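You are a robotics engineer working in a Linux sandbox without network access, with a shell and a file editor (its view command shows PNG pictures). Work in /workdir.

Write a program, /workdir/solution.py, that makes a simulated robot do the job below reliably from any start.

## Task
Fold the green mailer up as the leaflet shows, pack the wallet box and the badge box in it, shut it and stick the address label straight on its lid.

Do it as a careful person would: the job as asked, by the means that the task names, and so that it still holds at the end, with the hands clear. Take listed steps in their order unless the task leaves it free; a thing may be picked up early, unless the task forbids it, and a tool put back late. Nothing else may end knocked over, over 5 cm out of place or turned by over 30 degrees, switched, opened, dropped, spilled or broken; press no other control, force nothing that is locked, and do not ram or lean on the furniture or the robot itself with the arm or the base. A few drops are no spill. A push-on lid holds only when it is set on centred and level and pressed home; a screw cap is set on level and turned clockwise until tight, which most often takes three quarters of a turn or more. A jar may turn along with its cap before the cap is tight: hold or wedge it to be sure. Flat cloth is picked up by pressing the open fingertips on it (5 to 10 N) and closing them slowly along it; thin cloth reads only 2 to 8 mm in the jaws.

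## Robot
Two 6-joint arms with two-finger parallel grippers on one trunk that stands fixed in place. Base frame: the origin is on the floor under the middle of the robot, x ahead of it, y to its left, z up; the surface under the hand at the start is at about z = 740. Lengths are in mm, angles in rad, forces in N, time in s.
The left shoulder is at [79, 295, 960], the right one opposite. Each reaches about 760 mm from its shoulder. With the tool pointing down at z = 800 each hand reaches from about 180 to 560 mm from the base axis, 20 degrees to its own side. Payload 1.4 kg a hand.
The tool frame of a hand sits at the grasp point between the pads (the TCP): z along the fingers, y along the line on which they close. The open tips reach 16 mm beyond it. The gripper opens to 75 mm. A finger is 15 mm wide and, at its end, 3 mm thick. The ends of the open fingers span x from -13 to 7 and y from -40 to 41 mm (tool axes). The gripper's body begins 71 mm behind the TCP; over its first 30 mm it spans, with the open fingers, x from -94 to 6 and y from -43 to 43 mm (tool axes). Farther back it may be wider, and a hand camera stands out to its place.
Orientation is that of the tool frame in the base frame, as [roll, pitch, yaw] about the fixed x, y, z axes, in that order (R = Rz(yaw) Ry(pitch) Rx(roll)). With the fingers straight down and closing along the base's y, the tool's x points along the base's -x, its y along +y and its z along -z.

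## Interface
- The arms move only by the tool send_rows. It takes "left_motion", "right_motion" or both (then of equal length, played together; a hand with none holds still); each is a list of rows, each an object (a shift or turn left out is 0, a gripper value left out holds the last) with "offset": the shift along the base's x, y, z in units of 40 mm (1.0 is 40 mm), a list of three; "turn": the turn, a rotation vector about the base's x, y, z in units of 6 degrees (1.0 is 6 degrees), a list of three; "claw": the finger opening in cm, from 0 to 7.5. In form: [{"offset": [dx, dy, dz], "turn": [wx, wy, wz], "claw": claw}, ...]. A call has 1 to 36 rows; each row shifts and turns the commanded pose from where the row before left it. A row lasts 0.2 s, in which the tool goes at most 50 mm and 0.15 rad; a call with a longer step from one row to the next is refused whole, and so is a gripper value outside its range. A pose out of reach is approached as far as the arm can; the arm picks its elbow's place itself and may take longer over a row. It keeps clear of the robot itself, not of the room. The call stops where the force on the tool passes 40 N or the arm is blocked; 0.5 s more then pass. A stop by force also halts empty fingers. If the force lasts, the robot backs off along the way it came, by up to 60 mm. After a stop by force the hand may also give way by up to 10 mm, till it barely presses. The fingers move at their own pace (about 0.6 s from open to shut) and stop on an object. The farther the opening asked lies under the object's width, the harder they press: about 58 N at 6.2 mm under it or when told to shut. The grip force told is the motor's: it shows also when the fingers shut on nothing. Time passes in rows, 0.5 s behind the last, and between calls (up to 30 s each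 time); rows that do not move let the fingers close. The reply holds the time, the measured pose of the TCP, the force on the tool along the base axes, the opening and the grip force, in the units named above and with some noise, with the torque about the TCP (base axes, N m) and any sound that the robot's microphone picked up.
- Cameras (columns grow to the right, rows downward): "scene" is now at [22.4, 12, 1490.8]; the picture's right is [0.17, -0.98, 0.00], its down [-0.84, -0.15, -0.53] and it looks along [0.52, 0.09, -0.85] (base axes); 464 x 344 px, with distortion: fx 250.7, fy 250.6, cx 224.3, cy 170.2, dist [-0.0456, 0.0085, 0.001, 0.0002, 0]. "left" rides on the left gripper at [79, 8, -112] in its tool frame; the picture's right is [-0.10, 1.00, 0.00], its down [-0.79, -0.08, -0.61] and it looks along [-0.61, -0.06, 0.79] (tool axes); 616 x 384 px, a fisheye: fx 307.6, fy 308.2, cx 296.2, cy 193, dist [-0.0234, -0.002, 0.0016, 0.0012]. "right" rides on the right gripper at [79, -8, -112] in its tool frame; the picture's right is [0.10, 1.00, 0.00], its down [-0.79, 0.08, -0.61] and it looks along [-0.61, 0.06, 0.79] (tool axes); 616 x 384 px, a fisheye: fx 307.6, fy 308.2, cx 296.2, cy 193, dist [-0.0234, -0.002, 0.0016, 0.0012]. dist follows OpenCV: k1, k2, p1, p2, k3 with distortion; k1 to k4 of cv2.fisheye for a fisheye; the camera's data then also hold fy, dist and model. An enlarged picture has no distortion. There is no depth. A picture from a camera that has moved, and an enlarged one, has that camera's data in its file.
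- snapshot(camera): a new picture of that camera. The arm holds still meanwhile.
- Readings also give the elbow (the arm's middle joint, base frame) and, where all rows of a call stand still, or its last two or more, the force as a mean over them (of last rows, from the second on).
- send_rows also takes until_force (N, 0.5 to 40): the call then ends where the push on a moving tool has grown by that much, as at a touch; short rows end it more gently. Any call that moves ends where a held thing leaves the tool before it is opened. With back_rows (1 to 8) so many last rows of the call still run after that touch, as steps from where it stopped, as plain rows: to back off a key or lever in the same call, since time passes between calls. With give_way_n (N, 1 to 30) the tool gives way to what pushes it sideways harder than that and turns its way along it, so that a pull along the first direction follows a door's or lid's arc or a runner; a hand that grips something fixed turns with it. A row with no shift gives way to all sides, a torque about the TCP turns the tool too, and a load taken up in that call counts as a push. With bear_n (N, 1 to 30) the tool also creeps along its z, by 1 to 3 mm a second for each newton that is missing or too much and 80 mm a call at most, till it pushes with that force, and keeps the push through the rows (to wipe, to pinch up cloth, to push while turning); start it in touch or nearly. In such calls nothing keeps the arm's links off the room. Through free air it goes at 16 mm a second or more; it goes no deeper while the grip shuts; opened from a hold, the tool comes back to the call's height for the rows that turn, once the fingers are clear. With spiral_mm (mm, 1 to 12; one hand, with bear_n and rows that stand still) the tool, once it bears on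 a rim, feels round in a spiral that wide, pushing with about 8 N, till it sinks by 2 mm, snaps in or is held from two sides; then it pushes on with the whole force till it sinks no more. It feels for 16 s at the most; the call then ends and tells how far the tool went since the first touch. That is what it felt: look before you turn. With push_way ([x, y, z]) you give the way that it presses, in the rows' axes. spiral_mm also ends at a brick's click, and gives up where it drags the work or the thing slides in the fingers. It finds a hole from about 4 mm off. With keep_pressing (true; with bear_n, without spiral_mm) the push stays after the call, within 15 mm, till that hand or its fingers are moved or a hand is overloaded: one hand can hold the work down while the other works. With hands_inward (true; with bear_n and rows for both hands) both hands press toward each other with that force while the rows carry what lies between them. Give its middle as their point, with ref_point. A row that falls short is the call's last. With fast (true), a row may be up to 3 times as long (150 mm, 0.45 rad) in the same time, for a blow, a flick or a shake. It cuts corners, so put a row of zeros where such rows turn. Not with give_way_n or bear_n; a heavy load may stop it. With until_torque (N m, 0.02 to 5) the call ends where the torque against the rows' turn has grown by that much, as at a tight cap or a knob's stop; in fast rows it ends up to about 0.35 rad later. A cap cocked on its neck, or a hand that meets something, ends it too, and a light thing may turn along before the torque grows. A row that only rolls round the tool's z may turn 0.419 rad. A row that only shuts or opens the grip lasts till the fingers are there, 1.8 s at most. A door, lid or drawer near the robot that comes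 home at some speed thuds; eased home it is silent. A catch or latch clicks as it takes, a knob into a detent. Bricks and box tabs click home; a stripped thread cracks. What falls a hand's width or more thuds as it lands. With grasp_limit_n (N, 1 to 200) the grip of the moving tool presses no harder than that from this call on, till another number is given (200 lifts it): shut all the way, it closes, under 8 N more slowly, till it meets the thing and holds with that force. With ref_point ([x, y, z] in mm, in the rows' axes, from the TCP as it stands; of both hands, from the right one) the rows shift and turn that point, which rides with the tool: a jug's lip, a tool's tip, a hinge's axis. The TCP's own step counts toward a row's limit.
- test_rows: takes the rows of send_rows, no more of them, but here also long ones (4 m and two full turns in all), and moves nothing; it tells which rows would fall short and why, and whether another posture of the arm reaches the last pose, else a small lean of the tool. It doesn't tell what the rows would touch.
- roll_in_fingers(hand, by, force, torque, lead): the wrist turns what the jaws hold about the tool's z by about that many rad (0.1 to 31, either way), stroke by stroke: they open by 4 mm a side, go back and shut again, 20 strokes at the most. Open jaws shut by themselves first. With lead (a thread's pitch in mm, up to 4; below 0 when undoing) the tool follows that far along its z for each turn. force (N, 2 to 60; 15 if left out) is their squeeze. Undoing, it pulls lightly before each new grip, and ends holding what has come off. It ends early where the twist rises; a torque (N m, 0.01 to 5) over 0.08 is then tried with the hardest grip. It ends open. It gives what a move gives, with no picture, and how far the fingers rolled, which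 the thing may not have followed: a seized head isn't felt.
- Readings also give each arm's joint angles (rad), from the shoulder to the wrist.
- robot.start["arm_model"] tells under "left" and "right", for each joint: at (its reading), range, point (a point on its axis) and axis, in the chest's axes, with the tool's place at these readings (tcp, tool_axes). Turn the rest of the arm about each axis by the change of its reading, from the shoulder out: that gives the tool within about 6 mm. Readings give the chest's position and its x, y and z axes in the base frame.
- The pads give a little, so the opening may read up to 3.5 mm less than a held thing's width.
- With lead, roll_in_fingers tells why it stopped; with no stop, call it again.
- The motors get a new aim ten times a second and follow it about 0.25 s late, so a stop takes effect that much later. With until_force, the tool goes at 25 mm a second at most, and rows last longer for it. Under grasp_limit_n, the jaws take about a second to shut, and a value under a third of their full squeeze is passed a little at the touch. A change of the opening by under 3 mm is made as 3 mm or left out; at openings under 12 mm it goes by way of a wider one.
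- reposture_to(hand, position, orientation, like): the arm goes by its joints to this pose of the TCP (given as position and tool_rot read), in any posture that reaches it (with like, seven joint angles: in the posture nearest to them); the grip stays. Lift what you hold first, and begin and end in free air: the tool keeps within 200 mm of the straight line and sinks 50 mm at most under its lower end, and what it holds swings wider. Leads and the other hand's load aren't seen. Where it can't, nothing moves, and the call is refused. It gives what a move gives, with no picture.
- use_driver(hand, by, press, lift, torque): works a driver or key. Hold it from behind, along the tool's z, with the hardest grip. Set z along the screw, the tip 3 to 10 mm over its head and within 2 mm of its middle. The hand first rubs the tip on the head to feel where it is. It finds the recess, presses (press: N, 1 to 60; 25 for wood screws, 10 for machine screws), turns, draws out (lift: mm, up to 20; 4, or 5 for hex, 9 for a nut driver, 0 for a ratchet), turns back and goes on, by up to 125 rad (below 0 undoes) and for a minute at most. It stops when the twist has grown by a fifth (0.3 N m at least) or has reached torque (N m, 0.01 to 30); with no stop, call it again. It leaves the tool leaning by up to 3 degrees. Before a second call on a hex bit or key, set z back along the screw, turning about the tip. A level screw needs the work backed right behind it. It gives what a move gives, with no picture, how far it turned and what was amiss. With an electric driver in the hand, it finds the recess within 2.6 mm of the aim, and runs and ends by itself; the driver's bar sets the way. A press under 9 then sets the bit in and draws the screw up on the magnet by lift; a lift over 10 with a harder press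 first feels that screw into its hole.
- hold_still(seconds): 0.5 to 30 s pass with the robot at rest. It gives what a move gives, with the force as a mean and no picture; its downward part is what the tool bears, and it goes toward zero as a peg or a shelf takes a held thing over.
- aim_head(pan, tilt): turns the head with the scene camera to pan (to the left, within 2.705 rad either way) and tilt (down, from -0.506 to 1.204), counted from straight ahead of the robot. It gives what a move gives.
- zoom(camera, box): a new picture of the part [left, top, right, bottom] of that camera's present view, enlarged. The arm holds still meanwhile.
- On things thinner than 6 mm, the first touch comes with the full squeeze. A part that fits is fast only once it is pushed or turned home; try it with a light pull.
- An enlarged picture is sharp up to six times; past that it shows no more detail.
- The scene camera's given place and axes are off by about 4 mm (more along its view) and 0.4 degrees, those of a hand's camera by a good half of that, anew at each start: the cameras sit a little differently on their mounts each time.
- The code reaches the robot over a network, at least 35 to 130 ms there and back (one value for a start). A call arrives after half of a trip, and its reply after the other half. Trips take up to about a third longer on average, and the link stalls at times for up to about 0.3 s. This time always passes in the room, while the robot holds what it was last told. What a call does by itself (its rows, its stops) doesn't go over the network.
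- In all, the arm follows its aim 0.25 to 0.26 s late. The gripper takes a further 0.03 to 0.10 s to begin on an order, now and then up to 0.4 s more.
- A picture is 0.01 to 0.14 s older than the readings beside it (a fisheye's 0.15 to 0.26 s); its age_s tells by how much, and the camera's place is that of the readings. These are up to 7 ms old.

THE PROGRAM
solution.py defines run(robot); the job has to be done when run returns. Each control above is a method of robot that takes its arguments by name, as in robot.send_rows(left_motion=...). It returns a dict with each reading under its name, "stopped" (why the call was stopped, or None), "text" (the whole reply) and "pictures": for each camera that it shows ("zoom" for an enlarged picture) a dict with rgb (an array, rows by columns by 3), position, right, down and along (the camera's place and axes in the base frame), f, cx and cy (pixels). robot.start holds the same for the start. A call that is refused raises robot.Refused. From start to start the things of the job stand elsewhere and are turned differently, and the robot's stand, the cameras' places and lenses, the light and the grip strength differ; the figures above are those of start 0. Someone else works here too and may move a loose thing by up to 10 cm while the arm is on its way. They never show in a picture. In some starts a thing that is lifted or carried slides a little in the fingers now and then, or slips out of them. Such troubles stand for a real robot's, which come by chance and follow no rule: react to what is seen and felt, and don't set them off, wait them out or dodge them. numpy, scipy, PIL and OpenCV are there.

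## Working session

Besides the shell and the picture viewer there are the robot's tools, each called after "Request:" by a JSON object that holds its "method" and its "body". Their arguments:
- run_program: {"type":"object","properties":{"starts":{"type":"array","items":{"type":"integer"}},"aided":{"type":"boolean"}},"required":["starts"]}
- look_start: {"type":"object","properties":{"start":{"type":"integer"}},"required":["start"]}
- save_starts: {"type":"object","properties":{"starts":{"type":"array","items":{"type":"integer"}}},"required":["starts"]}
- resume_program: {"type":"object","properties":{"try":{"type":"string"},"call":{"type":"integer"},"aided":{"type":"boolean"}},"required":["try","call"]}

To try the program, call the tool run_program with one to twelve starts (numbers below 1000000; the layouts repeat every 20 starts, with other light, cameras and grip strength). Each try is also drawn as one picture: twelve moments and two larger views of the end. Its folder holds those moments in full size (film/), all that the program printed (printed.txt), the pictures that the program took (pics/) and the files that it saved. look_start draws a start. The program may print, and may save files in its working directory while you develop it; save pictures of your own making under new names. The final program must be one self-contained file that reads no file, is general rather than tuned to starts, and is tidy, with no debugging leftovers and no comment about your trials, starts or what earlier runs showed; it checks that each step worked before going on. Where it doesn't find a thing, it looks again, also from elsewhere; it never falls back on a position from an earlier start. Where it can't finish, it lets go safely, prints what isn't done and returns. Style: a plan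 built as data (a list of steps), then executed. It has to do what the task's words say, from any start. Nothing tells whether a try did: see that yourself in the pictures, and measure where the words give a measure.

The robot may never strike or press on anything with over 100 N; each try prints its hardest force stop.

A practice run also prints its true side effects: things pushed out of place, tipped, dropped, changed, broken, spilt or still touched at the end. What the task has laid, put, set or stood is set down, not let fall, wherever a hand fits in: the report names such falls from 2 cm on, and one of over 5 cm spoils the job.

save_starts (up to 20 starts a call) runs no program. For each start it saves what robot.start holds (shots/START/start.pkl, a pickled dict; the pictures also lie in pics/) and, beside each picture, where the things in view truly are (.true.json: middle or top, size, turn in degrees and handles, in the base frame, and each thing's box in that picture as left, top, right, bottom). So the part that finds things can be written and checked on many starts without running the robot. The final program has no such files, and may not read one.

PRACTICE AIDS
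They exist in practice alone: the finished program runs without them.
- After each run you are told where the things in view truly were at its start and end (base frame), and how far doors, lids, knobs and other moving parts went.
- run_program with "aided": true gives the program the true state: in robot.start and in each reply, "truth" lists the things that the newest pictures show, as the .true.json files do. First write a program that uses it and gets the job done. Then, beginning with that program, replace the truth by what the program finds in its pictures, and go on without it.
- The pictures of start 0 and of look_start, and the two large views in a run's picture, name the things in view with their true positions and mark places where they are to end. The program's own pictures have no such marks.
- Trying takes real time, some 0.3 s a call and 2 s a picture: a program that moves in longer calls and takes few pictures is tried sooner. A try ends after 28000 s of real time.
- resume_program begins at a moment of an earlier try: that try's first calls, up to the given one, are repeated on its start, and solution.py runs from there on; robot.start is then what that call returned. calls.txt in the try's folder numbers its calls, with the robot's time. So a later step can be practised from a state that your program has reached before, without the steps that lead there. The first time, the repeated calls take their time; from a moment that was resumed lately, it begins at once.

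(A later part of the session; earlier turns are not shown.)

View /tmp/m.png

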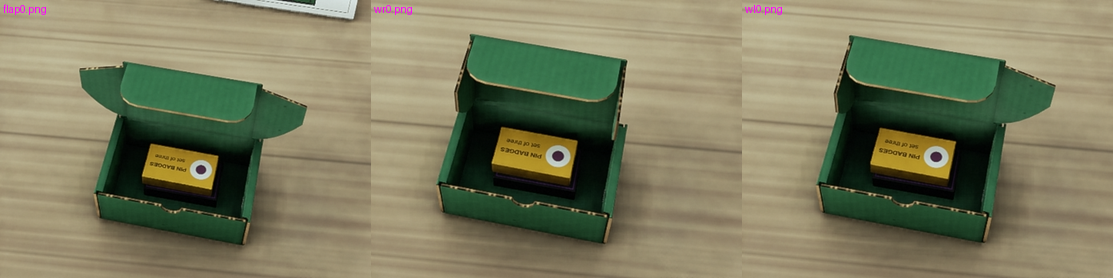

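```bash
cd /workdir; wc -l dev/*.py | tail -50; cat dev/a_core.py
```

```text
   461 dev/a_core.py
   378 dev/a_core_v1.py
   155 dev/b_blank.py
   200 dev/c_model.py
   133 dev/c_sight.py
    42 dev/cal_dev.py
   172 dev/d_hands.py
    51 dev/dbg.py
    24 dev/e1.py
    33 dev/e10.py
    37 dev/e11.py
    14 dev/e12.py
    40 dev/e13.py
    29 dev/e14.py
     7 dev/e15.py
     8 dev/e16.py
    25 dev/e17.py
     9 dev/e18.py
    20 dev/e19.py
    34 dev/e2.py
    13 dev/e20.py
    17 dev/e21.py
     8 dev/e22.py
     3 dev/e23.py
    25 dev/e24.py
    12 dev/e25.py
    11 dev/e26.py
    25 dev/e27.py
    19 dev/e28.py
    11 dev/e29.py
    27 dev/e3.py
     5 dev/e30.py
    10 dev/e31.py
     7 dev/e32.py
    51 dev/e4.py
    30 dev/e5.py
    36 dev/e6.py
    34 dev/e7.py
    25 dev/e8.py
    24 dev/e9.py
   348 dev/e_fold.py
   147 dev/f_pack.py
    29 dev/kin0.py
    55 dev/lib0.py
    66 dev/old_bear.py
    13 dev/old_clamp.py
    69 dev/x_dev.py
    27 dev/x_help.py
  3019 total
import re
from typing import NamedTuple

import numpy as np
import cv2
from scipy.sparse.csgraph import dijkstra
from scipy.spatial.distance import cdist
from scipy.spatial.transform import Rotation

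SIDES = ("left", "right")
TABLE = 740.0
UP = np.array([0.0, 0.0, 1.0])
TIP = np.array([1.5, 0.0, 16.0])


class Trouble(Exception):
    """A step could not be done or did not work."""


# ---------------------------------------------------------------- poses

def unit(v):
    v = np.asarray(v, float)
    return v / np.linalg.norm(v, axis=-1, keepdims=True)


def spin(axis, angle):
    """Rotation matrices about a unit axis (rad)."""
    x, y, z = axis
    k, angle = np.array([[0, -z, y], [z, 0, -x], [-y, x, 0]]), np.asarray(angle)[..., None, None]
    return np.eye(3) + np.sin(angle) * k + (1 - np.cos(angle)) * (k @ k)


def turn(axis, degrees):
    return spin(unit(axis), np.radians(degrees))


def from_vector(v):
    size = np.linalg.norm(v)
    return spin(np.asarray(v) / size, size) if size > 1e-12 else np.eye(3)


def to_vector(rot):
    return cv2.Rodrigues(np.ascontiguousarray(rot))[0].ravel() if np.trace(rot) < 2.9 else \
        np.array([rot[2, 1] - rot[1, 2], rot[0, 2] - rot[2, 0], rot[1, 0] - rot[0, 1]]) \
        * (0.5 + (3 - np.trace(rot)) / 12)


def pose(place=(0, 0, 0), rot=np.eye(3)):
    t = np.zeros(np.broadcast_shapes(np.shape(place)[:-1], np.shape(rot)[:-2]) + (4, 4))
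    t[..., :3, :3], t[..., :3, 3], t[..., 3, 3] = rot, place, 1
    return t


def holding(rot, own, place):
    """The poses with these rotations that put a point of their own at a place."""
    return pose(place - (rot @ np.asarray(own, float)[..., None])[..., 0], rot)


def about(point, axis, degrees):
    """The motion that turns about a line."""
    return holding(turn(axis, degrees), point, point)


def flat(x, y, yaw, z=TABLE):
    return pose((x, y, z), turn(UP, yaw))


def yaw_of(t):
    return np.degrees(np.arctan2(t[1, 0], t[0, 0]))


def wrap(degrees, period=360.0):
    return (degrees + period / 2) % period - period / 2


def inv(t):
    return holding(np.swapaxes(t[..., :3, :3], -1, -2), t[..., :3, 3], 0)


def carry(t, points):
    points = np.asarray(points, float)
    shift = t[..., :3, 3] if points.ndim == 1 or t.ndim == 2 else t[..., None, :3, 3]
    return points @ np.swapaxes(t[..., :3, :3], -1, -2) + shift


def gap(a, b):
    """Shift and turn that take pose a to pose b."""
    return np.r_[b[:3, 3] - a[:3, 3], to_vector(b[:3, :3] @ a[:3, :3].T)]


def nudged(t, d):
    return pose(t[:3, 3] + d[:3], from_vector(d[3:]) @ t[:3, :3])


def pointing(along=-UP, face=(-1, 0, 0)):
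    """Tool rotations from the way the fingers point and the way the camera side faces."""
    z = unit(along)
    x = unit(face - (face * z).sum(-1, keepdims=True) * z)
    return np.stack(np.broadcast_arrays(x, np.cross(z, x), z), -1)


def hand(tip, along=-UP, face=(-1, 0, 0)):
    return holding(pointing(along, face), TIP, tip)


def raised(t, height):
    return pose((0, 0, height)) @ t


# ---------------------------------------------------------------- one arm

class Arm:
    """Kinematics of one arm, with what is known of its joint errors and friction."""

    JOINTS = [0, 1, 3, 4, 5, 6]
    LINKS, CRANK, WRIST = (20.0, 264.0, 252.14, 74.1), np.radians(13.77), np.array([-44.0, 0.0, -166.3])
    STIFFNESS = np.array([80, 80, 80, 10, 10, 10]) * 1000.0
    PLAY = np.radians([0.23, 0.13, 0.14, 0.15, 0.16, 0.27])
    DROOP = np.radians([0, 0, 0, 0.28, 0.12, 0.08])
    # The errors: joint offsets (6), the foot's shift and turn (6), the camera mount's (6), the amount of play.
    USUAL = np.r_[np.zeros(18), 1.0]
    SPREAD = np.r_[np.radians([0.8, 0.8, 0.8, 2.5, 1.5, 3]), 4, 4, 2.5, np.radians([0.45, 0.45, 0.01]),
                   [1.0] * 3, np.radians([0.15] * 3), 0.35]

    def __init__(self, start, side):
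        model, chest = start["arm_model"][side], np.array(start["chest position"])
        self.side = side
        self.sign = 1 if side == "left" else -1
        self.zero = np.array(model["at"])[self.JOINTS]
        self.limits = np.array(model["range"])[self.JOINTS]
        self.points = np.array(model["point"])[self.JOINTS] + chest
        self.axes = np.array([unit(a) for a in np.array(model["axis"])[self.JOINTS]])
        self.home = pose(model["tcp"] + chest, Rotation.from_matrix(np.transpose(model["tool_axes"])).as_matrix())
        joints = self.chain(np.zeros(6))[1]
        self.shoulder = np.r_[joints[0, :2], joints[1, 2]]
        self.errors = self.USUAL.copy()
        self.lag = np.radians([[0.35, 0.85, 0.75, 0.8, 0.65, 0.4]] * 2)
        self.way = np.zeros(6)
        self.command, self.adrift = None, False
        self.read(start)
        self.restart()
        self.mount = inv(self.reading) @ View(start["pictures"][side]).pose

    def read(self, reply):
        rot = Rotation.from_euler("xyz", reply[self.side + "_tool_rot"]).as_matrix()
        self.reading = pose(reply[self.side + "_position"], rot)
        self.q = self.solve(self.reading)[0]
        self.command = self.reading if self.command is None else self.command
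        self.wound = self.solve(self.command)[0] - self.q
        self.slack = np.tanh(self.wound / (0.6 * self.lag.mean(0)))
        self.width = reply[self.side + "_width"]
        self.posture = list(reply[self.side + "_joint angles"])
        self.felt = np.array(reply[self.side + "_contact_force"])

    def chain(self, q):
        """The tool's pose, and a point and the direction of each joint's axis."""
        rot, shift = np.eye(3), np.zeros(3)
        points, axes = np.empty((6, 3)), np.empty((6, 3))
        for i in range(6):
            points[i], axes[i] = rot @ self.points[i] + shift, rot @ self.axes[i]
            rot = rot @ spin(self.axes[i], q[i] - self.zero[i])
            shift = points[i] - rot @ self.points[i]
        return pose(shift, rot) @ self.home, points, axes

    def solve(self, target):
        """Joint angles for tool poses, and how far (rad) they stay from their ends."""
        x, z = target[..., :3, 0], target[..., :3, 2]
        wrist = carry(target, self.WRIST) - self.shoulder
        heading = np.arctan2(wrist[..., 1], wrist[..., 0])
        out = np.stack([np.cos(heading), np.sin(heading), 0 * heading], -1)
        pitch = np.arctan2((z * out).sum(-1), z[..., 2]) % (2 * np.pi)
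        swing = np.arccos(np.clip(self.sign * (z * np.cross(out, UP)).sum(-1), -1, 1))
        under = np.cos(pitch)[..., None] * out - np.sin(pitch)[..., None] * UP
        roll = np.arctan2(self.sign * (x * np.cross(under, z)).sum(-1), (x * under).sum(-1))
        offset, upper, fore, last = self.LINKS
        r = np.hypot(wrist[..., 0], wrist[..., 1]) - offset - last * np.sin(pitch)
        h = wrist[..., 2] - last * np.cos(pitch)
        bend = np.arccos(np.clip((r * r + h * h - upper**2 - fore**2) / (2 * upper * fore), -1, 1))
        lean = np.arctan2(r, h) - np.arctan2(fore * np.sin(bend), upper + fore * np.cos(bend))
        q = np.stack([-self.sign * heading, lean, bend + self.CRANK, pitch - lean - bend - self.CRANK, swing, roll], -1)
        return q, np.minimum(np.minimum(q - self.limits[:, 0], self.limits[:, 1] - q).min(-1), bend - 0.3)

    def forward(self, q):
        """Tool poses for joint angles, and the places of shoulder, elbow, knuckle, wrist and wrist motor."""
        out = np.stack([np.cos(q[..., 0]), -self.sign * np.sin(q[..., 0]), 0 * q[..., 0]], -1)

        def link(pitch):
            return np.sin(pitch)[..., None] * out + np.cos(pitch)[..., None] * UP

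        pitch, swing, roll = q[..., 1:4].sum(-1), q[..., 4:5], self.sign * q[..., 5:6]
        under = link(pitch + np.pi / 2)
        steps = [out, link(q[..., 1]), link(q[..., 1] + q[..., 2] - self.CRANK), link(pitch), under]
        joints = self.shoulder + np.cumsum(np.stack(steps, -2) * np.r_[self.LINKS, -55][:, None], -2)
        z = np.sin(swing) * link(pitch) + self.sign * np.cos(swing) * np.cross(out, UP)
        rot = pointing(z, np.cos(roll) * under + np.sin(roll) * np.cross(under, z))
        return holding(rot, self.WRIST, joints[..., 3, :]), joints

    def weight(self, q):
        """Rough gravity torque on each joint (N m)."""
        tool, points, axes = self.chain(q)
        masses = np.array([1.3, 1.0, 0.45, 0.4, 0.7])[:, None]
        middles = np.vstack([(points[1:4] + points[2:5]) / 2, points[5], carry(tool, (-35, 0, -95))])
        levers = [((middles[max(j - 1, 0):] - points[j]) * masses[max(j - 1, 0):]).sum(0) for j in range(6)]
        return (axes * np.cross(levers, (0, 0, -0.00981))).sum(1)

    def true_joints(self, q, slack, errors):
        return q + errors[:6] + self.DROOP * np.tanh(self.weight(q) / 0.1) - errors[18] * self.PLAY * slack

    def foot(self, errors):
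        """The motion from where the arm is said to be mounted to where it is."""
        return nudged(pose(self.points[0]), errors[6:12]) @ pose(-self.points[0])

    def true_tool(self, q, slack, errors):
        return self.foot(errors) @ self.chain(self.true_joints(q, slack, errors))[0]

    def tool(self):
        """Where the tool truly is."""
        return self.true_tool(self.q, self.slack, self.errors)

    def tip(self):
        return carry(self.tool(), TIP)

    def lens(self, errors=None):
        """The camera's pose in the tool frame."""
        return nudged(self.mount, (self.errors if errors is None else errors)[12:18])

    def miss(self):
        """From where the fingertips are to where they are wanted."""
        return carry(self.aim, TIP) - self.tip()

    def push(self):
        """The force that the fingertips exert, from how far the joints are wound up."""
        wound = self.wound - np.clip(self.wound, -self.lag[0], self.lag[1]) * 0.9
        tool, points, axes = self.chain(self.q)
        levers = np.cross(axes, carry(tool, TIP) - points)
        return np.linalg.lstsq(levers / self.STIFFNESS[:, None], wound, rcond=None)[0]

    def row(self, target, force):
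        """The row that takes the tool to a true pose, allowing for friction, play and a wanted push."""
        q, room = self.solve(inv(self.foot(self.errors)) @ target)
        if room < -0.25:
            raise Trouble(f"the {self.side} hand can't reach {np.round(target[:3, 3])}")
        self.way = np.clip(self.way + (q - self.aim_q) / np.radians(0.15), -1, 1)
        self.aim, self.aim_q, self.wanted = target, q, force
        wind = self.way * np.where(self.way > 0, self.lag[1], self.lag[0]) + self.load
        tool, points, axes = self.chain(q)
        wind += np.cross(axes, carry(tool, TIP) - points) @ force / self.STIFFNESS
        motors = 2 * q - self.true_joints(q, np.tanh(wind / (0.6 * self.lag.mean(0))), self.errors) + wind
        motors = np.clip(motors, self.limits[:, 0] + 0.02, self.limits[:, 1] - 0.02)
        step = gap(self.command, self.chain(motors)[0])
        step /= max(1, np.linalg.norm(step[:3]) / 49, np.linalg.norm(step[3:]) / 0.148)
        self.command = nudged(self.command, step)
        return {"offset": (step[:3] / 40).tolist(), "turn": (np.degrees(step[3:]) / 6).tolist()}

    def learn_friction(self):
        """After a move through free air: note how far each joint trails."""
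        trail = self.wound - self.load
        for j in np.flatnonzero(np.abs(self.way) == 1):
            k = int(self.way[j] > 0)
            self.lag[k, j] += 0.3 * (np.clip(trail[j] * self.way[j], 0, 0.03) - self.lag[k, j])

    def restart(self):
        """Plan on from where the tool is."""
        self.aim_q = self.true_joints(self.q, self.slack, self.errors)
        self.aim = self.tool()
        self.load, self.wanted, self.claw = np.zeros(6), np.zeros(3), self.width


# ---------------------------------------------------------------- pictures

class View:
    """A picture with its camera."""

    def __init__(self, picture):
        self.rgb = np.asarray(picture["rgb"])
        axes = np.column_stack([picture["right"], picture["down"], picture["along"]])
        self.pose = pose(picture["position"], Rotation.from_matrix(axes).as_matrix())
        self.focal = np.array([picture["f"], picture.get("fy", picture["f"])], float)
        self.centre = np.array([picture["cx"], picture["cy"]], float)
        self.model, self.dist = picture.get("model"), picture.get("dist")
        self.hidden = np.zeros(self.rgb.shape[:2], np.uint8)

    def project(self, points, camera=None):
        q = carry(inv(self.pose if camera is None else camera), points)
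        d = self.dist
        if self.model == "fisheye":
            r = np.hypot(q[..., 0], q[..., 1]) + 1e-9
            t = np.minimum(np.arctan2(r, q[..., 2]), 1.6)
            xy = q[..., :2] * (t * (1 + d[0] * t**2 + d[1] * t**4 + d[2] * t**6 + d[3] * t**8) / r)[..., None]
        else:
            xy = q[..., :2] / np.maximum(q[..., 2:], 1.0)
            if self.model == "radial":
                x, y = xy[..., 0], xy[..., 1]
                r2 = x * x + y * y
                k = 1 + d[0] * r2 + d[1] * r2**2 + d[4] * r2**3
                xy = np.stack([x * k + 2 * d[2] * x * y + d[3] * (r2 + 2 * x * x),
                               y * k + d[2] * (r2 + 2 * y * y) + 2 * d[3] * x * y], -1)
        return xy * self.focal + self.centre

    def colours(self, blur=0.7):
        """The picture as floats, with what the hands hide blanked out."""
        image = cv2.GaussianBlur(self.rgb.astype(np.float32), (0, 0), blur)
        image[self.hidden > 0] = np.nan
        return image

    def from_above(self, frame, xs, ys, z=0.0):
        """The picture laid out on a plane of a frame; rows follow ys and columns xs."""
        x, y = np.meshgrid(xs, ys)
        return sample(self.colours(), self.project(carry(frame, np.stack([x, y, 0 * x + z], -1))))


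def sample(image, at):
    at = np.clip(at, -9, 9999).astype(np.float32)
    return cv2.remap(image, at[..., 0], at[..., 1], cv2.INTER_LINEAR,
                     borderMode=cv2.BORDER_CONSTANT, borderValue=(np.nan,) * 4)


def greenness(image):
    return (image[..., 1] - image[..., 0]) / (image.sum(-1) + 30)


# ---------------------------------------------------------------- both arms

class Mark(NamedTuple):
    """A tool pose to go to, with the opening and the push wanted there and the least rows to take."""
    tool: np.ndarray
    claw: float = None
    force: tuple = (0, 0, 0)
    rows: int = 1
    gradual: bool = False


class Rig:
    """Moves the arms along true poses and takes pictures."""

    def __init__(self, robot):
        self.robot = robot
        self.arms = {side: Arm(robot.start, side) for side in SIDES}
        self.heard = ""
        self.scene_error = np.eye(4)

    def note(self, reply):
        for arm in self.arms.values():
            if arm.side + "_position" in reply:
                arm.read(reply)
        self.heard += "".join(line for line in reply["text"].lower().splitlines() if "click" in line)
        return reply

    def move(self, paths, step=30.0, slips=0, **options):
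        """Take each named hand through its marks, at most step mm a row; the hands reach their marks together.

        A call ends where something slides out of the jaws; so many slips are part of the move, which then goes on."""
        paths = {side: [mark if isinstance(mark, Mark) else Mark(mark) for mark in path]
                 for side, path in paths.items()}
        rows, states, heading_for = {side: [] for side in paths}, {side: [] for side in paths}, []
        for index, marks in enumerate(zip(*paths.values())):
            legs = [(self.arms[side], mark) for side, mark in zip(paths, marks)]
            shifts = [gap(arm.aim @ pose(TIP), mark.tool @ pose(TIP)) for arm, mark in legs]
            count = max(max(np.linalg.norm(d[:3]) / step, np.linalg.norm(d[3:]) / min(0.11, step / 150), mark.rows)
                        for d, (_, mark) in zip(shifts, legs))
            shares = np.linspace(0, 1, int(np.ceil(count)) + 1)[1:]
            heading_for += [index] * len(shares)
            for d, (arm, mark) in zip(shifts, legs):
                tip, force, claw = arm.aim @ pose(TIP), arm.wanted, arm.claw
                for share in shares:
                    row = arm.row(nudged(tip, d * share) @ pose(-TIP), force + (mark.force - force) * share)
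                    if mark.claw is not None:
                        arm.claw = claw + (mark.claw - claw) * (share if mark.gradual else 1)
                        row["claw"] = arm.claw / 10
                    rows[arm.side].append(row)
                    states[arm.side].append((arm.command, arm.aim, arm.aim_q, arm.wanted))
        for first in range(0, len(heading_for), 36):
            motions = {side + "_motion": rows[side][first:first + 36] for side in rows}
            reply = self.note(self.robot.send_rows(**motions, **options))
            short = re.search(r"out of reach.*?row (\d+).*", reply["text"])
            if short and not reply["stopped"]:
                for side in paths:
                    arm = self.arms[side]
                    arm.command, arm.aim, arm.aim_q, arm.wanted = states[side][first + int(short[1]) - 1]
                    arm.adrift = True
                    arm.read(reply)
                raise Trouble("a move went " + short[0])
            if reply["stopped"]:
                holds = {side: Mark(arm.aim, force=arm.wanted, rows=4) for side, arm in self.arms.items()}
                for arm in self.arms.values():
                    arm.command, arm.adrift = arm.reading, True
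                    arm.read(reply)
                    arm.restart()
                slip = re.search(r"row (\d+).*left the tool", reply["stopped"])
                if not (slip and slips):
                    raise Trouble("a move was " + reply["stopped"])
                rest = {side: path[heading_for[first + int(slip[1]) - 1]:] for side, path in paths.items()}
                count = len(next(iter(rest.values())))
                return self.move({side: [hold] * count for side, hold in holds.items()} | rest, step, slips - 1, **options)

    def follow(self, paths, step=9.0, **options):
        """Push springy card through marks, harder or softer than they say as a hand trails or leads."""
        more = dict.fromkeys(paths, 0.0)
        for marks in zip(*paths.values()):
            marks = dict(zip(paths, marks))
            ways = {side: np.asarray(mark.force) / (np.linalg.norm(mark.force) + 1e-9) for side, mark in marks.items()}
            for _ in range(4):
                self.move({side: [mark._replace(force=mark.force + more[side] * ways[side])]
                           for side, mark in marks.items()}, step, **options)
                trails = {side: self.arms[side].miss() @ ways[side] for side in paths}
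                for side, trail in trails.items():
                    more[side] = np.clip(more[side] + 0.13 * trail, -np.linalg.norm(marks[side].force), 4)
                if max(trails.values()) < 4:
                    break

    def anchor(self, side):
        """In free air: a stop leaves the commanded pose unknown, so name one."""
        arm = self.arms[side]
        try:
            reply = self.robot.reposture_to(
                hand=side, position=arm.reading[:3, 3].tolist(), like=arm.posture,
                orientation=Rotation.from_matrix(arm.reading[:3, :3]).as_euler("xyz").tolist())
        except self.robot.Refused:
            return
        arm.command, arm.adrift = arm.reading, False
        self.note(reply)
        arm.restart()

    def wait(self, seconds):
        self.note(self.robot.hold_still(seconds=seconds))

    def settle(self, side, within=1.2, tries=3):
        """In free air: bring the fingertips closer to their aim."""
        arm = self.arms[side]
        for _ in range(tries):
            if np.linalg.norm(arm.miss()) < within:
                break
            short = arm.aim_q - arm.true_joints(arm.q, arm.slack, arm.errors)
            turn_back = (np.abs(short) > np.radians(0.12)) & (short * arm.way <= 0)
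            arm.way[turn_back] = np.sign(short[turn_back]) * 0.8
            arm.load = np.where(turn_back, 0, arm.load + short * (short * arm.way > 0))
            self.move({side: [arm.aim]})

    def look(self, camera):
        view = View(self.note(self.robot.snapshot(camera=camera))["pictures"][camera])
        if camera == "scene":
            view.pose = self.scene_error @ view.pose
        else:
            view.pose = self.arms[camera].tool() @ self.arms[camera].lens()
        return view

    def zoom(self, camera, view, points, margin=6):
        """An enlarged picture of the part of a view that holds the points."""
        at, size = view.project(points), np.array(view.rgb.shape[1::-1], float)
        low, high = at.min(0) - margin, at.max(0) + margin
        half = size * np.clip(((high - low) / size).max(), 1 / 6, 1) / 2
        middle = np.clip((low + high) / 2, half, size - half)
        reply = self.robot.zoom(camera=camera, box=np.r_[middle - half, middle + half].tolist())
        close = View(reply["pictures"]["zoom"])
        if camera == "scene":
            close.pose = self.scene_error @ close.pose
        else:
            arm = self.arms[camera]
            close.pose = arm.tool() @ arm.lens() @ inv(arm.reading @ arm.mount) @ close.pose
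        return close
```

```bash
cd /workdir; cat dev/c_model.py; cat dev/d_hands.py
```

```text
# ---------------------------------------------------------------- the mailer in space

def mailer_panels():
    """Each panel's parent, outline on the flat blank, and a point on and the way across its crease."""
    def box(x0, x1, y0, y1):
        return [(x0, y0), (x1, y0), (x1, y1), (x0, y1)]

    panels = {
        "base": (None, box(-83.1, 83.1, -51.5, 51.5), (0, 0), (0, 1)),
        "front wall": ("base", box(-80, 80, -110.3, -51.5), (0, -51.5), (0, -1)),
        "back wall": ("base", box(-80, 80, 51.5, 111), (0, 51.5), (0, 1)),
        "lid": ("back wall", box(-72, 72, 111, 210.5), (0, 111), (0, 1)),
        "flap": ("lid", [(-67.5, 210.5), (67.5, 210.5), (67.5, 248), (61, 258), (50, 262), (-50, 262), (-61, 258),
                         (-67.5, 248)], (0, 210.5), (0, 1))}
    ear = [(79.8, 54.5), (127.3, 55.5), (127.3, 92.7), (102.5, 107), (79.8, 108.4)]
    right_half = {
        "front ear": ("front wall", [(x, -y) for x, y in ear[::-1]], (79.8, -80)),
        "back ear": ("back wall", ear, (79.8, 80)),
        "outer wall": ("base", box(83.1, 142.3, -52.7, 52.7), (83.1, 0)),
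        "wall top": ("outer wall", box(142.3, 149.1, -50, 50), (142.3, 0)),
        "inner wall": ("wall top", [(149.1, -48.5), (206, -45.7), (206, 45.7), (149.1, 48.5)], (149.1, 0)),
        "wing": ("lid", [(71.5, 113), (86, 116), (100, 126), (121.7, 155), (121.7, 185.3), (71.5, 203)], (71.5, 160))}
    for side, way in (("left", -1), ("right", 1)):
        for name, (parent, outline, (x, y)) in right_half.items():
            panels[f"{side} {name}"] = (parent if parent in panels else f"{side} {parent}",
                                        [(way * a, b) for a, b in outline[::way]], (way * x, y), (way, 0))
    return {name: (parent, np.array(outline, float), np.array([*at, CARD / 2]), np.array([*out, 0.0]))
            for name, (parent, outline, at, out) in panels.items()}


PANELS = mailer_panels()
WAY = {"left": -1, "right": 1}


class Solid:
    """A convex outline with a thickness: from low to high along the z of its frame."""

    def __init__(self, name, frame, outline, low, high):
        self.name, self.frame, self.outline, self.low, self.high = name, frame, np.array(outline, float), low, high
        edges = np.roll(self.outline, -1, 0) - self.outline
        normals = np.c_[unit(edges[:, ::-1] * (1, -1)), np.zeros(len(edges))]
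        planes = np.vstack([normals, UP]) @ frame[:3, :3].T
        offsets = np.r_[(normals[:, :2] * self.outline).sum(1), (low + high) / 2] + planes @ frame[:3, 3]
        self.planes, self.offsets = planes.astype(np.float32), offsets.astype(np.float32)[:, None]

    def corners(self):
        return carry(self.frame, [(x, y, z) for z in (self.low, self.high) for x, y in self.outline])

    def distance(self, points):
        """How far points lie outside it (roughly, near its corners)."""
        d = self.planes @ np.reshape(points, (-1, 3)).T - self.offsets
        aside, over = d[:-1].max(0), np.abs(d[-1]) - (self.high - self.low) / 2
        outside = np.sqrt(np.maximum(aside, 0) ** 2 + np.maximum(over, 0) ** 2)
        return (outside + np.minimum(np.maximum(aside, over), 0)).reshape(np.shape(points)[:-1])


def block(name, frame, size, low=0.0):
    x, y = size[0] / 2, size[1] / 2
    return Solid(name, frame, [(-x, -y), (x, -y), (x, y), (-x, y)], low, size[2])


class Mailer:
    """Where the mailer lies and how far (degrees) each crease is folded."""

    def __init__(self, place, angles=None):
        self.place, self.angles = place, {name: 0.0 for name in PANELS} | (angles or {})
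        self.frames = {None: place}
        for name, (parent, _, at, out) in PANELS.items():
            self.frames[name] = self.frames[parent] @ about(at, np.cross(out, UP), self.angles[name])

    def folded(self, angles):
        return Mailer(self.place, self.angles | angles)

    def moved(self, place):
        return Mailer(place, self.angles)

    def at(self, panel, x, y, z=CARD / 2):
        """Where a point of the flat blank is now."""
        return carry(self.frames[panel], (x, y, z))

    def way(self, direction, panel="base"):
        return np.asarray(direction, float) @ self.frames[panel][:3, :3].T

    def solids(self):
        return [Solid(name, self.frames[name], outline, 0, CARD) for name, (_, outline, _, _) in PANELS.items()]


# ---------------------------------------------------------------- keeping clear

def hand_balls():
    """Balls (x, y, z, radius) in the tool frame that fill one shut finger, and those that fill the rest of a hand."""
    finger = []
    for z in (15, 8, 0, -9, -20, -32, -45):
        radius = np.interp(z, (-45, -5, 16), (11, 3, 1.25))
        low, high = np.interp(z, (-45, -20, 16), (-70, -38, -4)) + 1.4 * radius, 7 - radius
        finger += [(x, radius, z, radius) for x in np.linspace(low, high, int((high - low) / 14) + 2)]
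    body = [(x, y, -72, 17) for x in (-9, -44, -78) for y in (-28, 0, 28)]
    body += [(-44, 0, -105, 31), (-44, 0, -135, 31), (-44, 0, -166, 36), (8, 0, -122, 10), (32, 0, -122, 10),
             (56, 0, -122, 10), (84, 0, -121, 22)]
    return np.array(finger), np.array(body, float)


FINGER, BODY = hand_balls()
FINGERS = 2 * len(FINGER)
ARM_RADII = np.array([35, 40, 36, 36, 38, 48, 42, 42])
RADII = np.r_[FINGER[:, 3], FINGER[:, 3], BODY[:, 3], ARM_RADII]
# The gap wanted around each ball: small near the fingertips, which are meant to touch things.
WANTED = np.r_[np.tile(0.2 * np.linalg.norm(FINGER[:, :3] - TIP, axis=1), 2).clip(0, 10),
               [12] * len(BODY), [15] * len(ARM_RADII)]
# Toward the other arm the robot wants more room around each wrist motor.
SHY = RADII + 22 * (np.arange(len(RADII)) == FINGERS + len(BODY))
TOP = block("table", pose(), (4000, 4000, TABLE))
ROBOT = [block("robot", pose((0, 0, 0)), (312, 860, 905))] + \
        [block("robot", pose((60, y, 0)), (90, 90, 1000), low=880) for y in (-300, 300)]
COARSE = np.r_[0:FINGERS:3, FINGERS:len(RADII)]
AMPLE = 1.5


def balls(arm, tools, width):
    """The middles of the balls that fill an arm, for tool poses and an opening."""
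    own = np.vstack([(FINGER[:, :3] + (0, width / 2, 0)) * (1, way, 1) for way in (1, -1)] + [BODY[:, :3]])
    root, elbow, knuckle, _, motor = np.moveaxis(arm.forward(arm.solve(tools)[0])[1], -2, 0)
    links = [motor] + [knuckle + (elbow - knuckle) * t for t in np.linspace(0, 1, 5)]
    links += [elbow + (root - elbow) * t for t in (0.3, 0.6)]
    return np.concatenate([carry(tools, own), np.stack(links, -2)], -2)


def filling(arm, tools, width=0.0):
    """Balls (x, y, z, radius) that fill an arm in all of some poses."""
    points = balls(arm, tools, width)[..., COARSE, :].reshape(-1, 3)
    return np.c_[points, np.resize(SHY[COARSE], len(points))]


def ease(arm, tools, width, solids, touched=(), tips=False, other=None):
    """How easily an arm takes tool poses: 1 where joints and gaps have the room wanted, below 0 where they lack it.

    The fingers may meet the solids named in touched, and with tips their ends may meet anything.
    other is the other arm's filling."""
    shape, tools = tools.shape[:-2], tools.reshape(-1, 4, 4)
    score = np.minimum(arm.solve(tools)[1] / 0.2, AMPLE)
    left = np.flatnonzero(score > -0.5)
    points = np.swapaxes(balls(arm, tools[left], width), 0, 1).astype(np.float32)
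    wanted = WANTED if tips else np.maximum(WANTED, 10)
    for solid in [TOP, *ROBOT, *solids]:
        counted = wanted > 1.5
        counted[:FINGERS] &= solid.name not in touched
        counted[-2:] &= solid.name != "robot"
        gaps = solid.distance(points[counted]) - RADII[counted, None]
        found = (gaps / (20 if solid.name == "robot" else wanted[counted, None])).min(0)
        score[left] = np.minimum(score[left], found)
        if tips and (found < -0.5).any():
            left, points = left[found > -0.5], points[:, found > -0.5]
    if other is not None and len(left):
        mine = points[COARSE]
        near = other[cdist(other[:, :3], mine[:, ::20].reshape(-1, 3)).min(1) < 150]
        if len(near):
            apart = (cdist(near[:, :3], mine.reshape(-1, 3)) - near[:, 3:]).min(0).reshape(mine.shape[:2])
            score[left] = np.minimum(score[left], ((apart - SHY[COARSE, None]).min(0) - 8) / 16)
    return score.reshape(shape)


def strongest(arm, tool):
    """The hardest downward push at a pose: the arm is aimed beyond it, neither too far nor into the robot."""
    q = arm.solve(tool)[0]
    _, points, axes = arm.chain(q)
    levers = np.cross(axes, carry(tool, TIP) - points)
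    wind = -levers[:, 2] / arm.STIFFNESS
    forces = np.linspace(0, min(112 / np.linalg.norm(wind @ levers), 0.38 / np.linalg.norm(wind @ axes)), 12)
    aims = arm.forward(q + forces[:, None] * wind)[0]
    return forces[(ROBOT[0].distance(balls(arm, aims, 0)) - RADII)[:, :-2].min(1) > 8].max(initial=2)


def all_rotations(steepest=80):
    """Tool rotations, evenly spread, that lean from straight down by at most so many degrees."""
    rots = []
    for lean in range(0, steepest + 1, 10):
        for heading in np.linspace(0, 360, max(1, round(30 * np.sin(np.radians(lean)))), endpoint=False):
            rots += list(turn(UP, heading) @ turn((0, 1, 0), lean) @ turn(UP, np.arange(0, 360, 20) - heading)
                         @ pointing())
    return np.array(rots)


def thread(scores, rots, step=25):
    """The best chain of rotations, one for each row of scores, with no turn over step degrees between two rows."""
    usable = np.flatnonzero(scores.max(0) > min(0, scores.max(1).min() - 0.1))
    scores, flat_rots = scores[:, usable], rots[usable].reshape(-1, 9).astype(np.float32)
    turns = np.degrees(np.arccos(np.clip((flat_rots @ flat_rots.T - 1) / 2, -1, 1)))
    turns = np.where(turns > step, 1e4, turns * 0.004)
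    costs, trail = np.exp(-3 * scores.clip(-2)), []
    total = costs[0]
    for cost in costs[1:]:
        options = total[:, None] + turns
        trail.append(options.argmin(0))
        total = options.min(0) + cost
    chain = [total.argmin()]
    for back in trail[::-1]:
        chain.insert(0, back[chain[0]])
    return usable[chain], scores[np.arange(len(chain)), chain].min()


# ---------------------------------------------------------------- the hands at work

ROTATIONS = all_rotations()
OTHER = {"left": "right", "right": "left"}
ENOUGH = 0.05


class Stage(NamedTuple):
    """A moment of a push: where the fingertips are, the way they push, and the mailer's shape then."""
    tip: np.ndarray
    way: np.ndarray
    mailer: Mailer
    touched: tuple = ()
    fit: object = None


class Hands:
    """Finds poses and ways for the hands that keep clear of what is on the table."""

    def __init__(self, rig, mailer):
        self.rig, self.arms, self.mailer, self.things = rig, rig.arms, mailer, {}
        self.floor = CARD

    def solids(self, mailer=None):
        mailer = mailer or self.mailer
        load = [block("base", mailer.place @ pose((0, 12, 0)), (85, 52, self.floor))] * (self.floor > CARD)
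        return mailer.solids() + load + list(self.things.values())

    def look(self, unsure=()):
        """See where the mailer lies and how it is folded; the creases named may be far from where they are thought."""
        expected = self.mailer
        shapes = [expected] + [expected.folded({name: angle}) for name in unsure for angle in (0, 45, 90)]
        corners = np.vstack([solid.corners() for shape in shapes for solid in shape.solids()])
        shifts = [(0, 0, 0)]
        for margin in (8, 35):
            close = self.rig.zoom("scene", self.rig.scene, corners, margin)
            guesses = [expected.moved(nudged(expected.place, np.array([x, y, 0, 0, 0, yaw]))) for x, y, yaw in shifts]
            self.mailer, misfit = Fit(close, expected, unsure).best(guesses)
            if misfit < 0.03:
                return close
            shifts = [(x, y, yaw) for x in (-60, 0, 60) for y in (-60, 0, 60) for yaw in (-0.3, 0, 0.3)]
        raise Trouble("the mailer can't be made out")

    def filled(self, side):
        arm = self.arms[side]
        return filling(arm, arm.aim, arm.width)

    def home(self, side):
        return hand((290, 410 * self.arms[side].sign, 960))

    def travel(self, side, goal, claw=0.0):
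        """Through free air to a pose, by way of poses above the start and the goal if need be."""
        arm = self.arms[side]
        stops = [arm.aim, goal, self.home(side)]
        for end in (arm.aim, goal):
            stops += [raised(end, h) for h in (40, 90, 160)] + [end @ pose((0, 0, -d)) for d in (40, 90)]
            stops += [pose(d) @ end for d in ((0, 80 * arm.sign, 30), (-60, 0, 50), (0, 130 * arm.sign, 120))]
        stops += [hand((x, y * arm.sign, z), (lean, -lean * arm.sign, -1), (-1, arm.sign, 0))
                  for x, y, z, lean in ((300, 220, 920, 0.2), (330, 120, 1000, 0.6), (430, 280, 920, 0.5))]
        q, room = arm.solve(np.array(stops))
        q = q[(room > 0.08) | (np.arange(len(q)) < 2)]
        solids, other = self.solids(), self.filled(OTHER[side])

        def toll(first, second, count):
            tools = arm.forward(np.linspace(q[first], q[second], count, axis=1))[0]
            scores = np.minimum(*[ease(arm, tools, width, solids, other=other) for width in (claw, arm.width)]).clip(-2)
            lengths = np.linalg.norm(np.diff(carry(tools, TIP), axis=1), axis=-1).sum(1)
            lengths += 60 * np.abs(q[first] - q[second]).max(1)
            narrows = (scores[:, [0, -1]].min(1) - scores.min(1)) * (scores.min(1) < 1.3)
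            return 40 + lengths * (1 + 30 * np.exp(-4 * scores).mean(1)) + 1500 * narrows

        costs, checked = np.zeros((len(q), len(q))), set()
        costs[np.triu_indices(len(q), 1)] = toll(*np.triu_indices(len(q), 1), 7)
        while True:
            before, route = dijkstra(costs, directed=False, indices=1, return_predecessors=True)[1], [0]
            while route[-1] != 1:
                route.append(before[route[-1]])
            fresh = {tuple(sorted(leg)) for leg in zip(route, route[1:])} - checked
            if not fresh:
                break
            checked |= fresh
            first, second = np.array(list(fresh)).T
            costs[first, second] = toll(first, second, 50)
        marks = []
        for a, b in zip(q[route], q[route[1:]]):
            count = int(np.abs(b - a).max() / 0.085) + 2
            marks += [Mark(tool) for tool in arm.forward(np.linspace(a, b, count)[1:])[0]]
            marks.append(marks[-1])
        marks[len(marks) // 3] = marks[len(marks) // 3]._replace(claw=claw)
        arm.load = np.zeros(6)
        self.rig.move({side: marks}, step=45)
        arm.learn_friction()

    def draw_back(self, *sides):
        for side in sides or SIDES:
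            if np.linalg.norm(gap(self.arms[side].aim, self.home(side))[:3]) > 30:
                self.travel(side, self.home(side))

    def clear(self):
        """Let go of the mailer and take both hands out of the way."""
        for side in sorted(SIDES, key=lambda side: np.linalg.norm(self.arms[side].wanted)) * 3:
            arm = self.arms[side]
            try:
                if arm.tip()[2] < TABLE + 150 and (arm.adrift or np.linalg.norm(arm.wanted) > 0.5):
                    claw = arm.width + 15 if 1.5 < arm.width < 60 and (arm.adrift or not arm.claw) else None
                    self.rig.move({side: [Mark(arm.tool(), claw, rows=3), arm.tool() @ pose((0, 0, -45))]}, step=12)
                self.draw_back(side)
            except Trouble:
                continue
        for side in SIDES:
            if self.arms[side].adrift:
                self.rig.anchor(side)

    def rate(self, side, paths, widths, shapes=None, touched=(), other=None):
        """The least ease along each of several paths (paths by moments)."""
        q, room = self.arms[side].solve(paths)
        scores = np.minimum(np.minimum(room.min(1) / 0.2, (1.2 - np.abs(np.diff(q, axis=1)).max((1, 2))) / 0.3), AMPLE)
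        for i, width in enumerate(np.broadcast_to(widths, paths.shape[1])):
            left = scores > -0.3
            scores[left] = np.minimum(scores[left], ease(
                self.arms[side], paths[left, i], width, self.solids(shapes and shapes[i]), touched, True, other))
        return scores

    def lay_out(self, side, stages, other=None):
        """Poses in which the shut fingertips go through the stages, and the least ease among them."""
        tools, scores = [], []
        for stage in stages:
            reach = np.abs(stage.way @ ROTATIONS[:, :, :2]) @ (5.5, 2.5)
            tools.append(holding(ROTATIONS, TIP, stage.tip - reach[:, None] * stage.way))
            fits = np.minimum(stage.fit(ROTATIONS), AMPLE) if stage.fit else np.full(len(ROTATIONS), AMPLE)
            fits[fits > -0.5] = np.minimum(fits[fits > -0.5], ease(
                self.arms[side], tools[-1][fits > -0.5], 0, self.solids(stage.mailer), stage.touched, True, other))
            scores.append(fits)
        chain, least = thread(np.array(scores), ROTATIONS)
        return np.array(tools)[np.arange(len(chain)), chain], least

    def find_hold(self, side, spots, shapes, other, width=0):
        """The best pose in which to press on one of some spots of the blank, and its ease.

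        With a width, the two fingertips press side by side, so that the blank can't turn about them."""
        rots = ROTATIONS[ROTATIONS[:, 2, 2] < -0.45]
        if width:
            rots = np.concatenate([self.mailer.place[:3, :3] @ turn(UP, yaw) @ turn((0, 1, 0), np.arange(-50, 51, 10))
                                   @ pointing() for yaw in (0, -20, 20, 180, 160, 200)])
        tools = np.concatenate([hand_on(rots, self.mailer.at("base", x, y, self.floor)) for x, y in spots])
        arm = self.arms[side]
        scores = np.minimum(ease(arm, raised(tools, 25), width, self.solids(), tips=True, other=other),
                            ease(arm, tools, width, [], tips=True, other=other))
        for shape in shapes:
            left = scores > -0.3
            scores[left] = np.minimum(scores[left], ease(arm, tools[left], width, self.solids(shape), ("base",), True))
        best = (np.minimum(scores, 1.3) - 0.4 * tools[:, 2, 2] - 0.04 * np.repeat(np.arange(len(spots)), len(rots))).argmax()
        return Mark(tools[best], width), scores[best]

    def press(self, side, hold, force=24.0):
        """Set the fingertips down and bear on them."""
        tool = hold.tool
        force = min(force, strongest(self.arms[side], tool))
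        self.travel(side, raised(tool, 25), hold.claw)
        self.rig.move({side: [raised(tool, 6), Mark(tool, force=-2 * UP, rows=2),
                              Mark(tool, force=-force * UP, rows=5)]}, step=8)

    def let_go(self, side, height=25):
        arm = self.arms[side]
        self.rig.move({side: [Mark(arm.tool(), rows=2), raised(arm.tool(), height)]}, step=12)


def hand_on(rots, place):
    """Poses in which the shut fingertips rest on a level surface at a place."""
    return holding(rots, TIP, place + (np.abs(rots[..., 2, :2]) @ (5.5, 2.5))[..., None] * UP)
```

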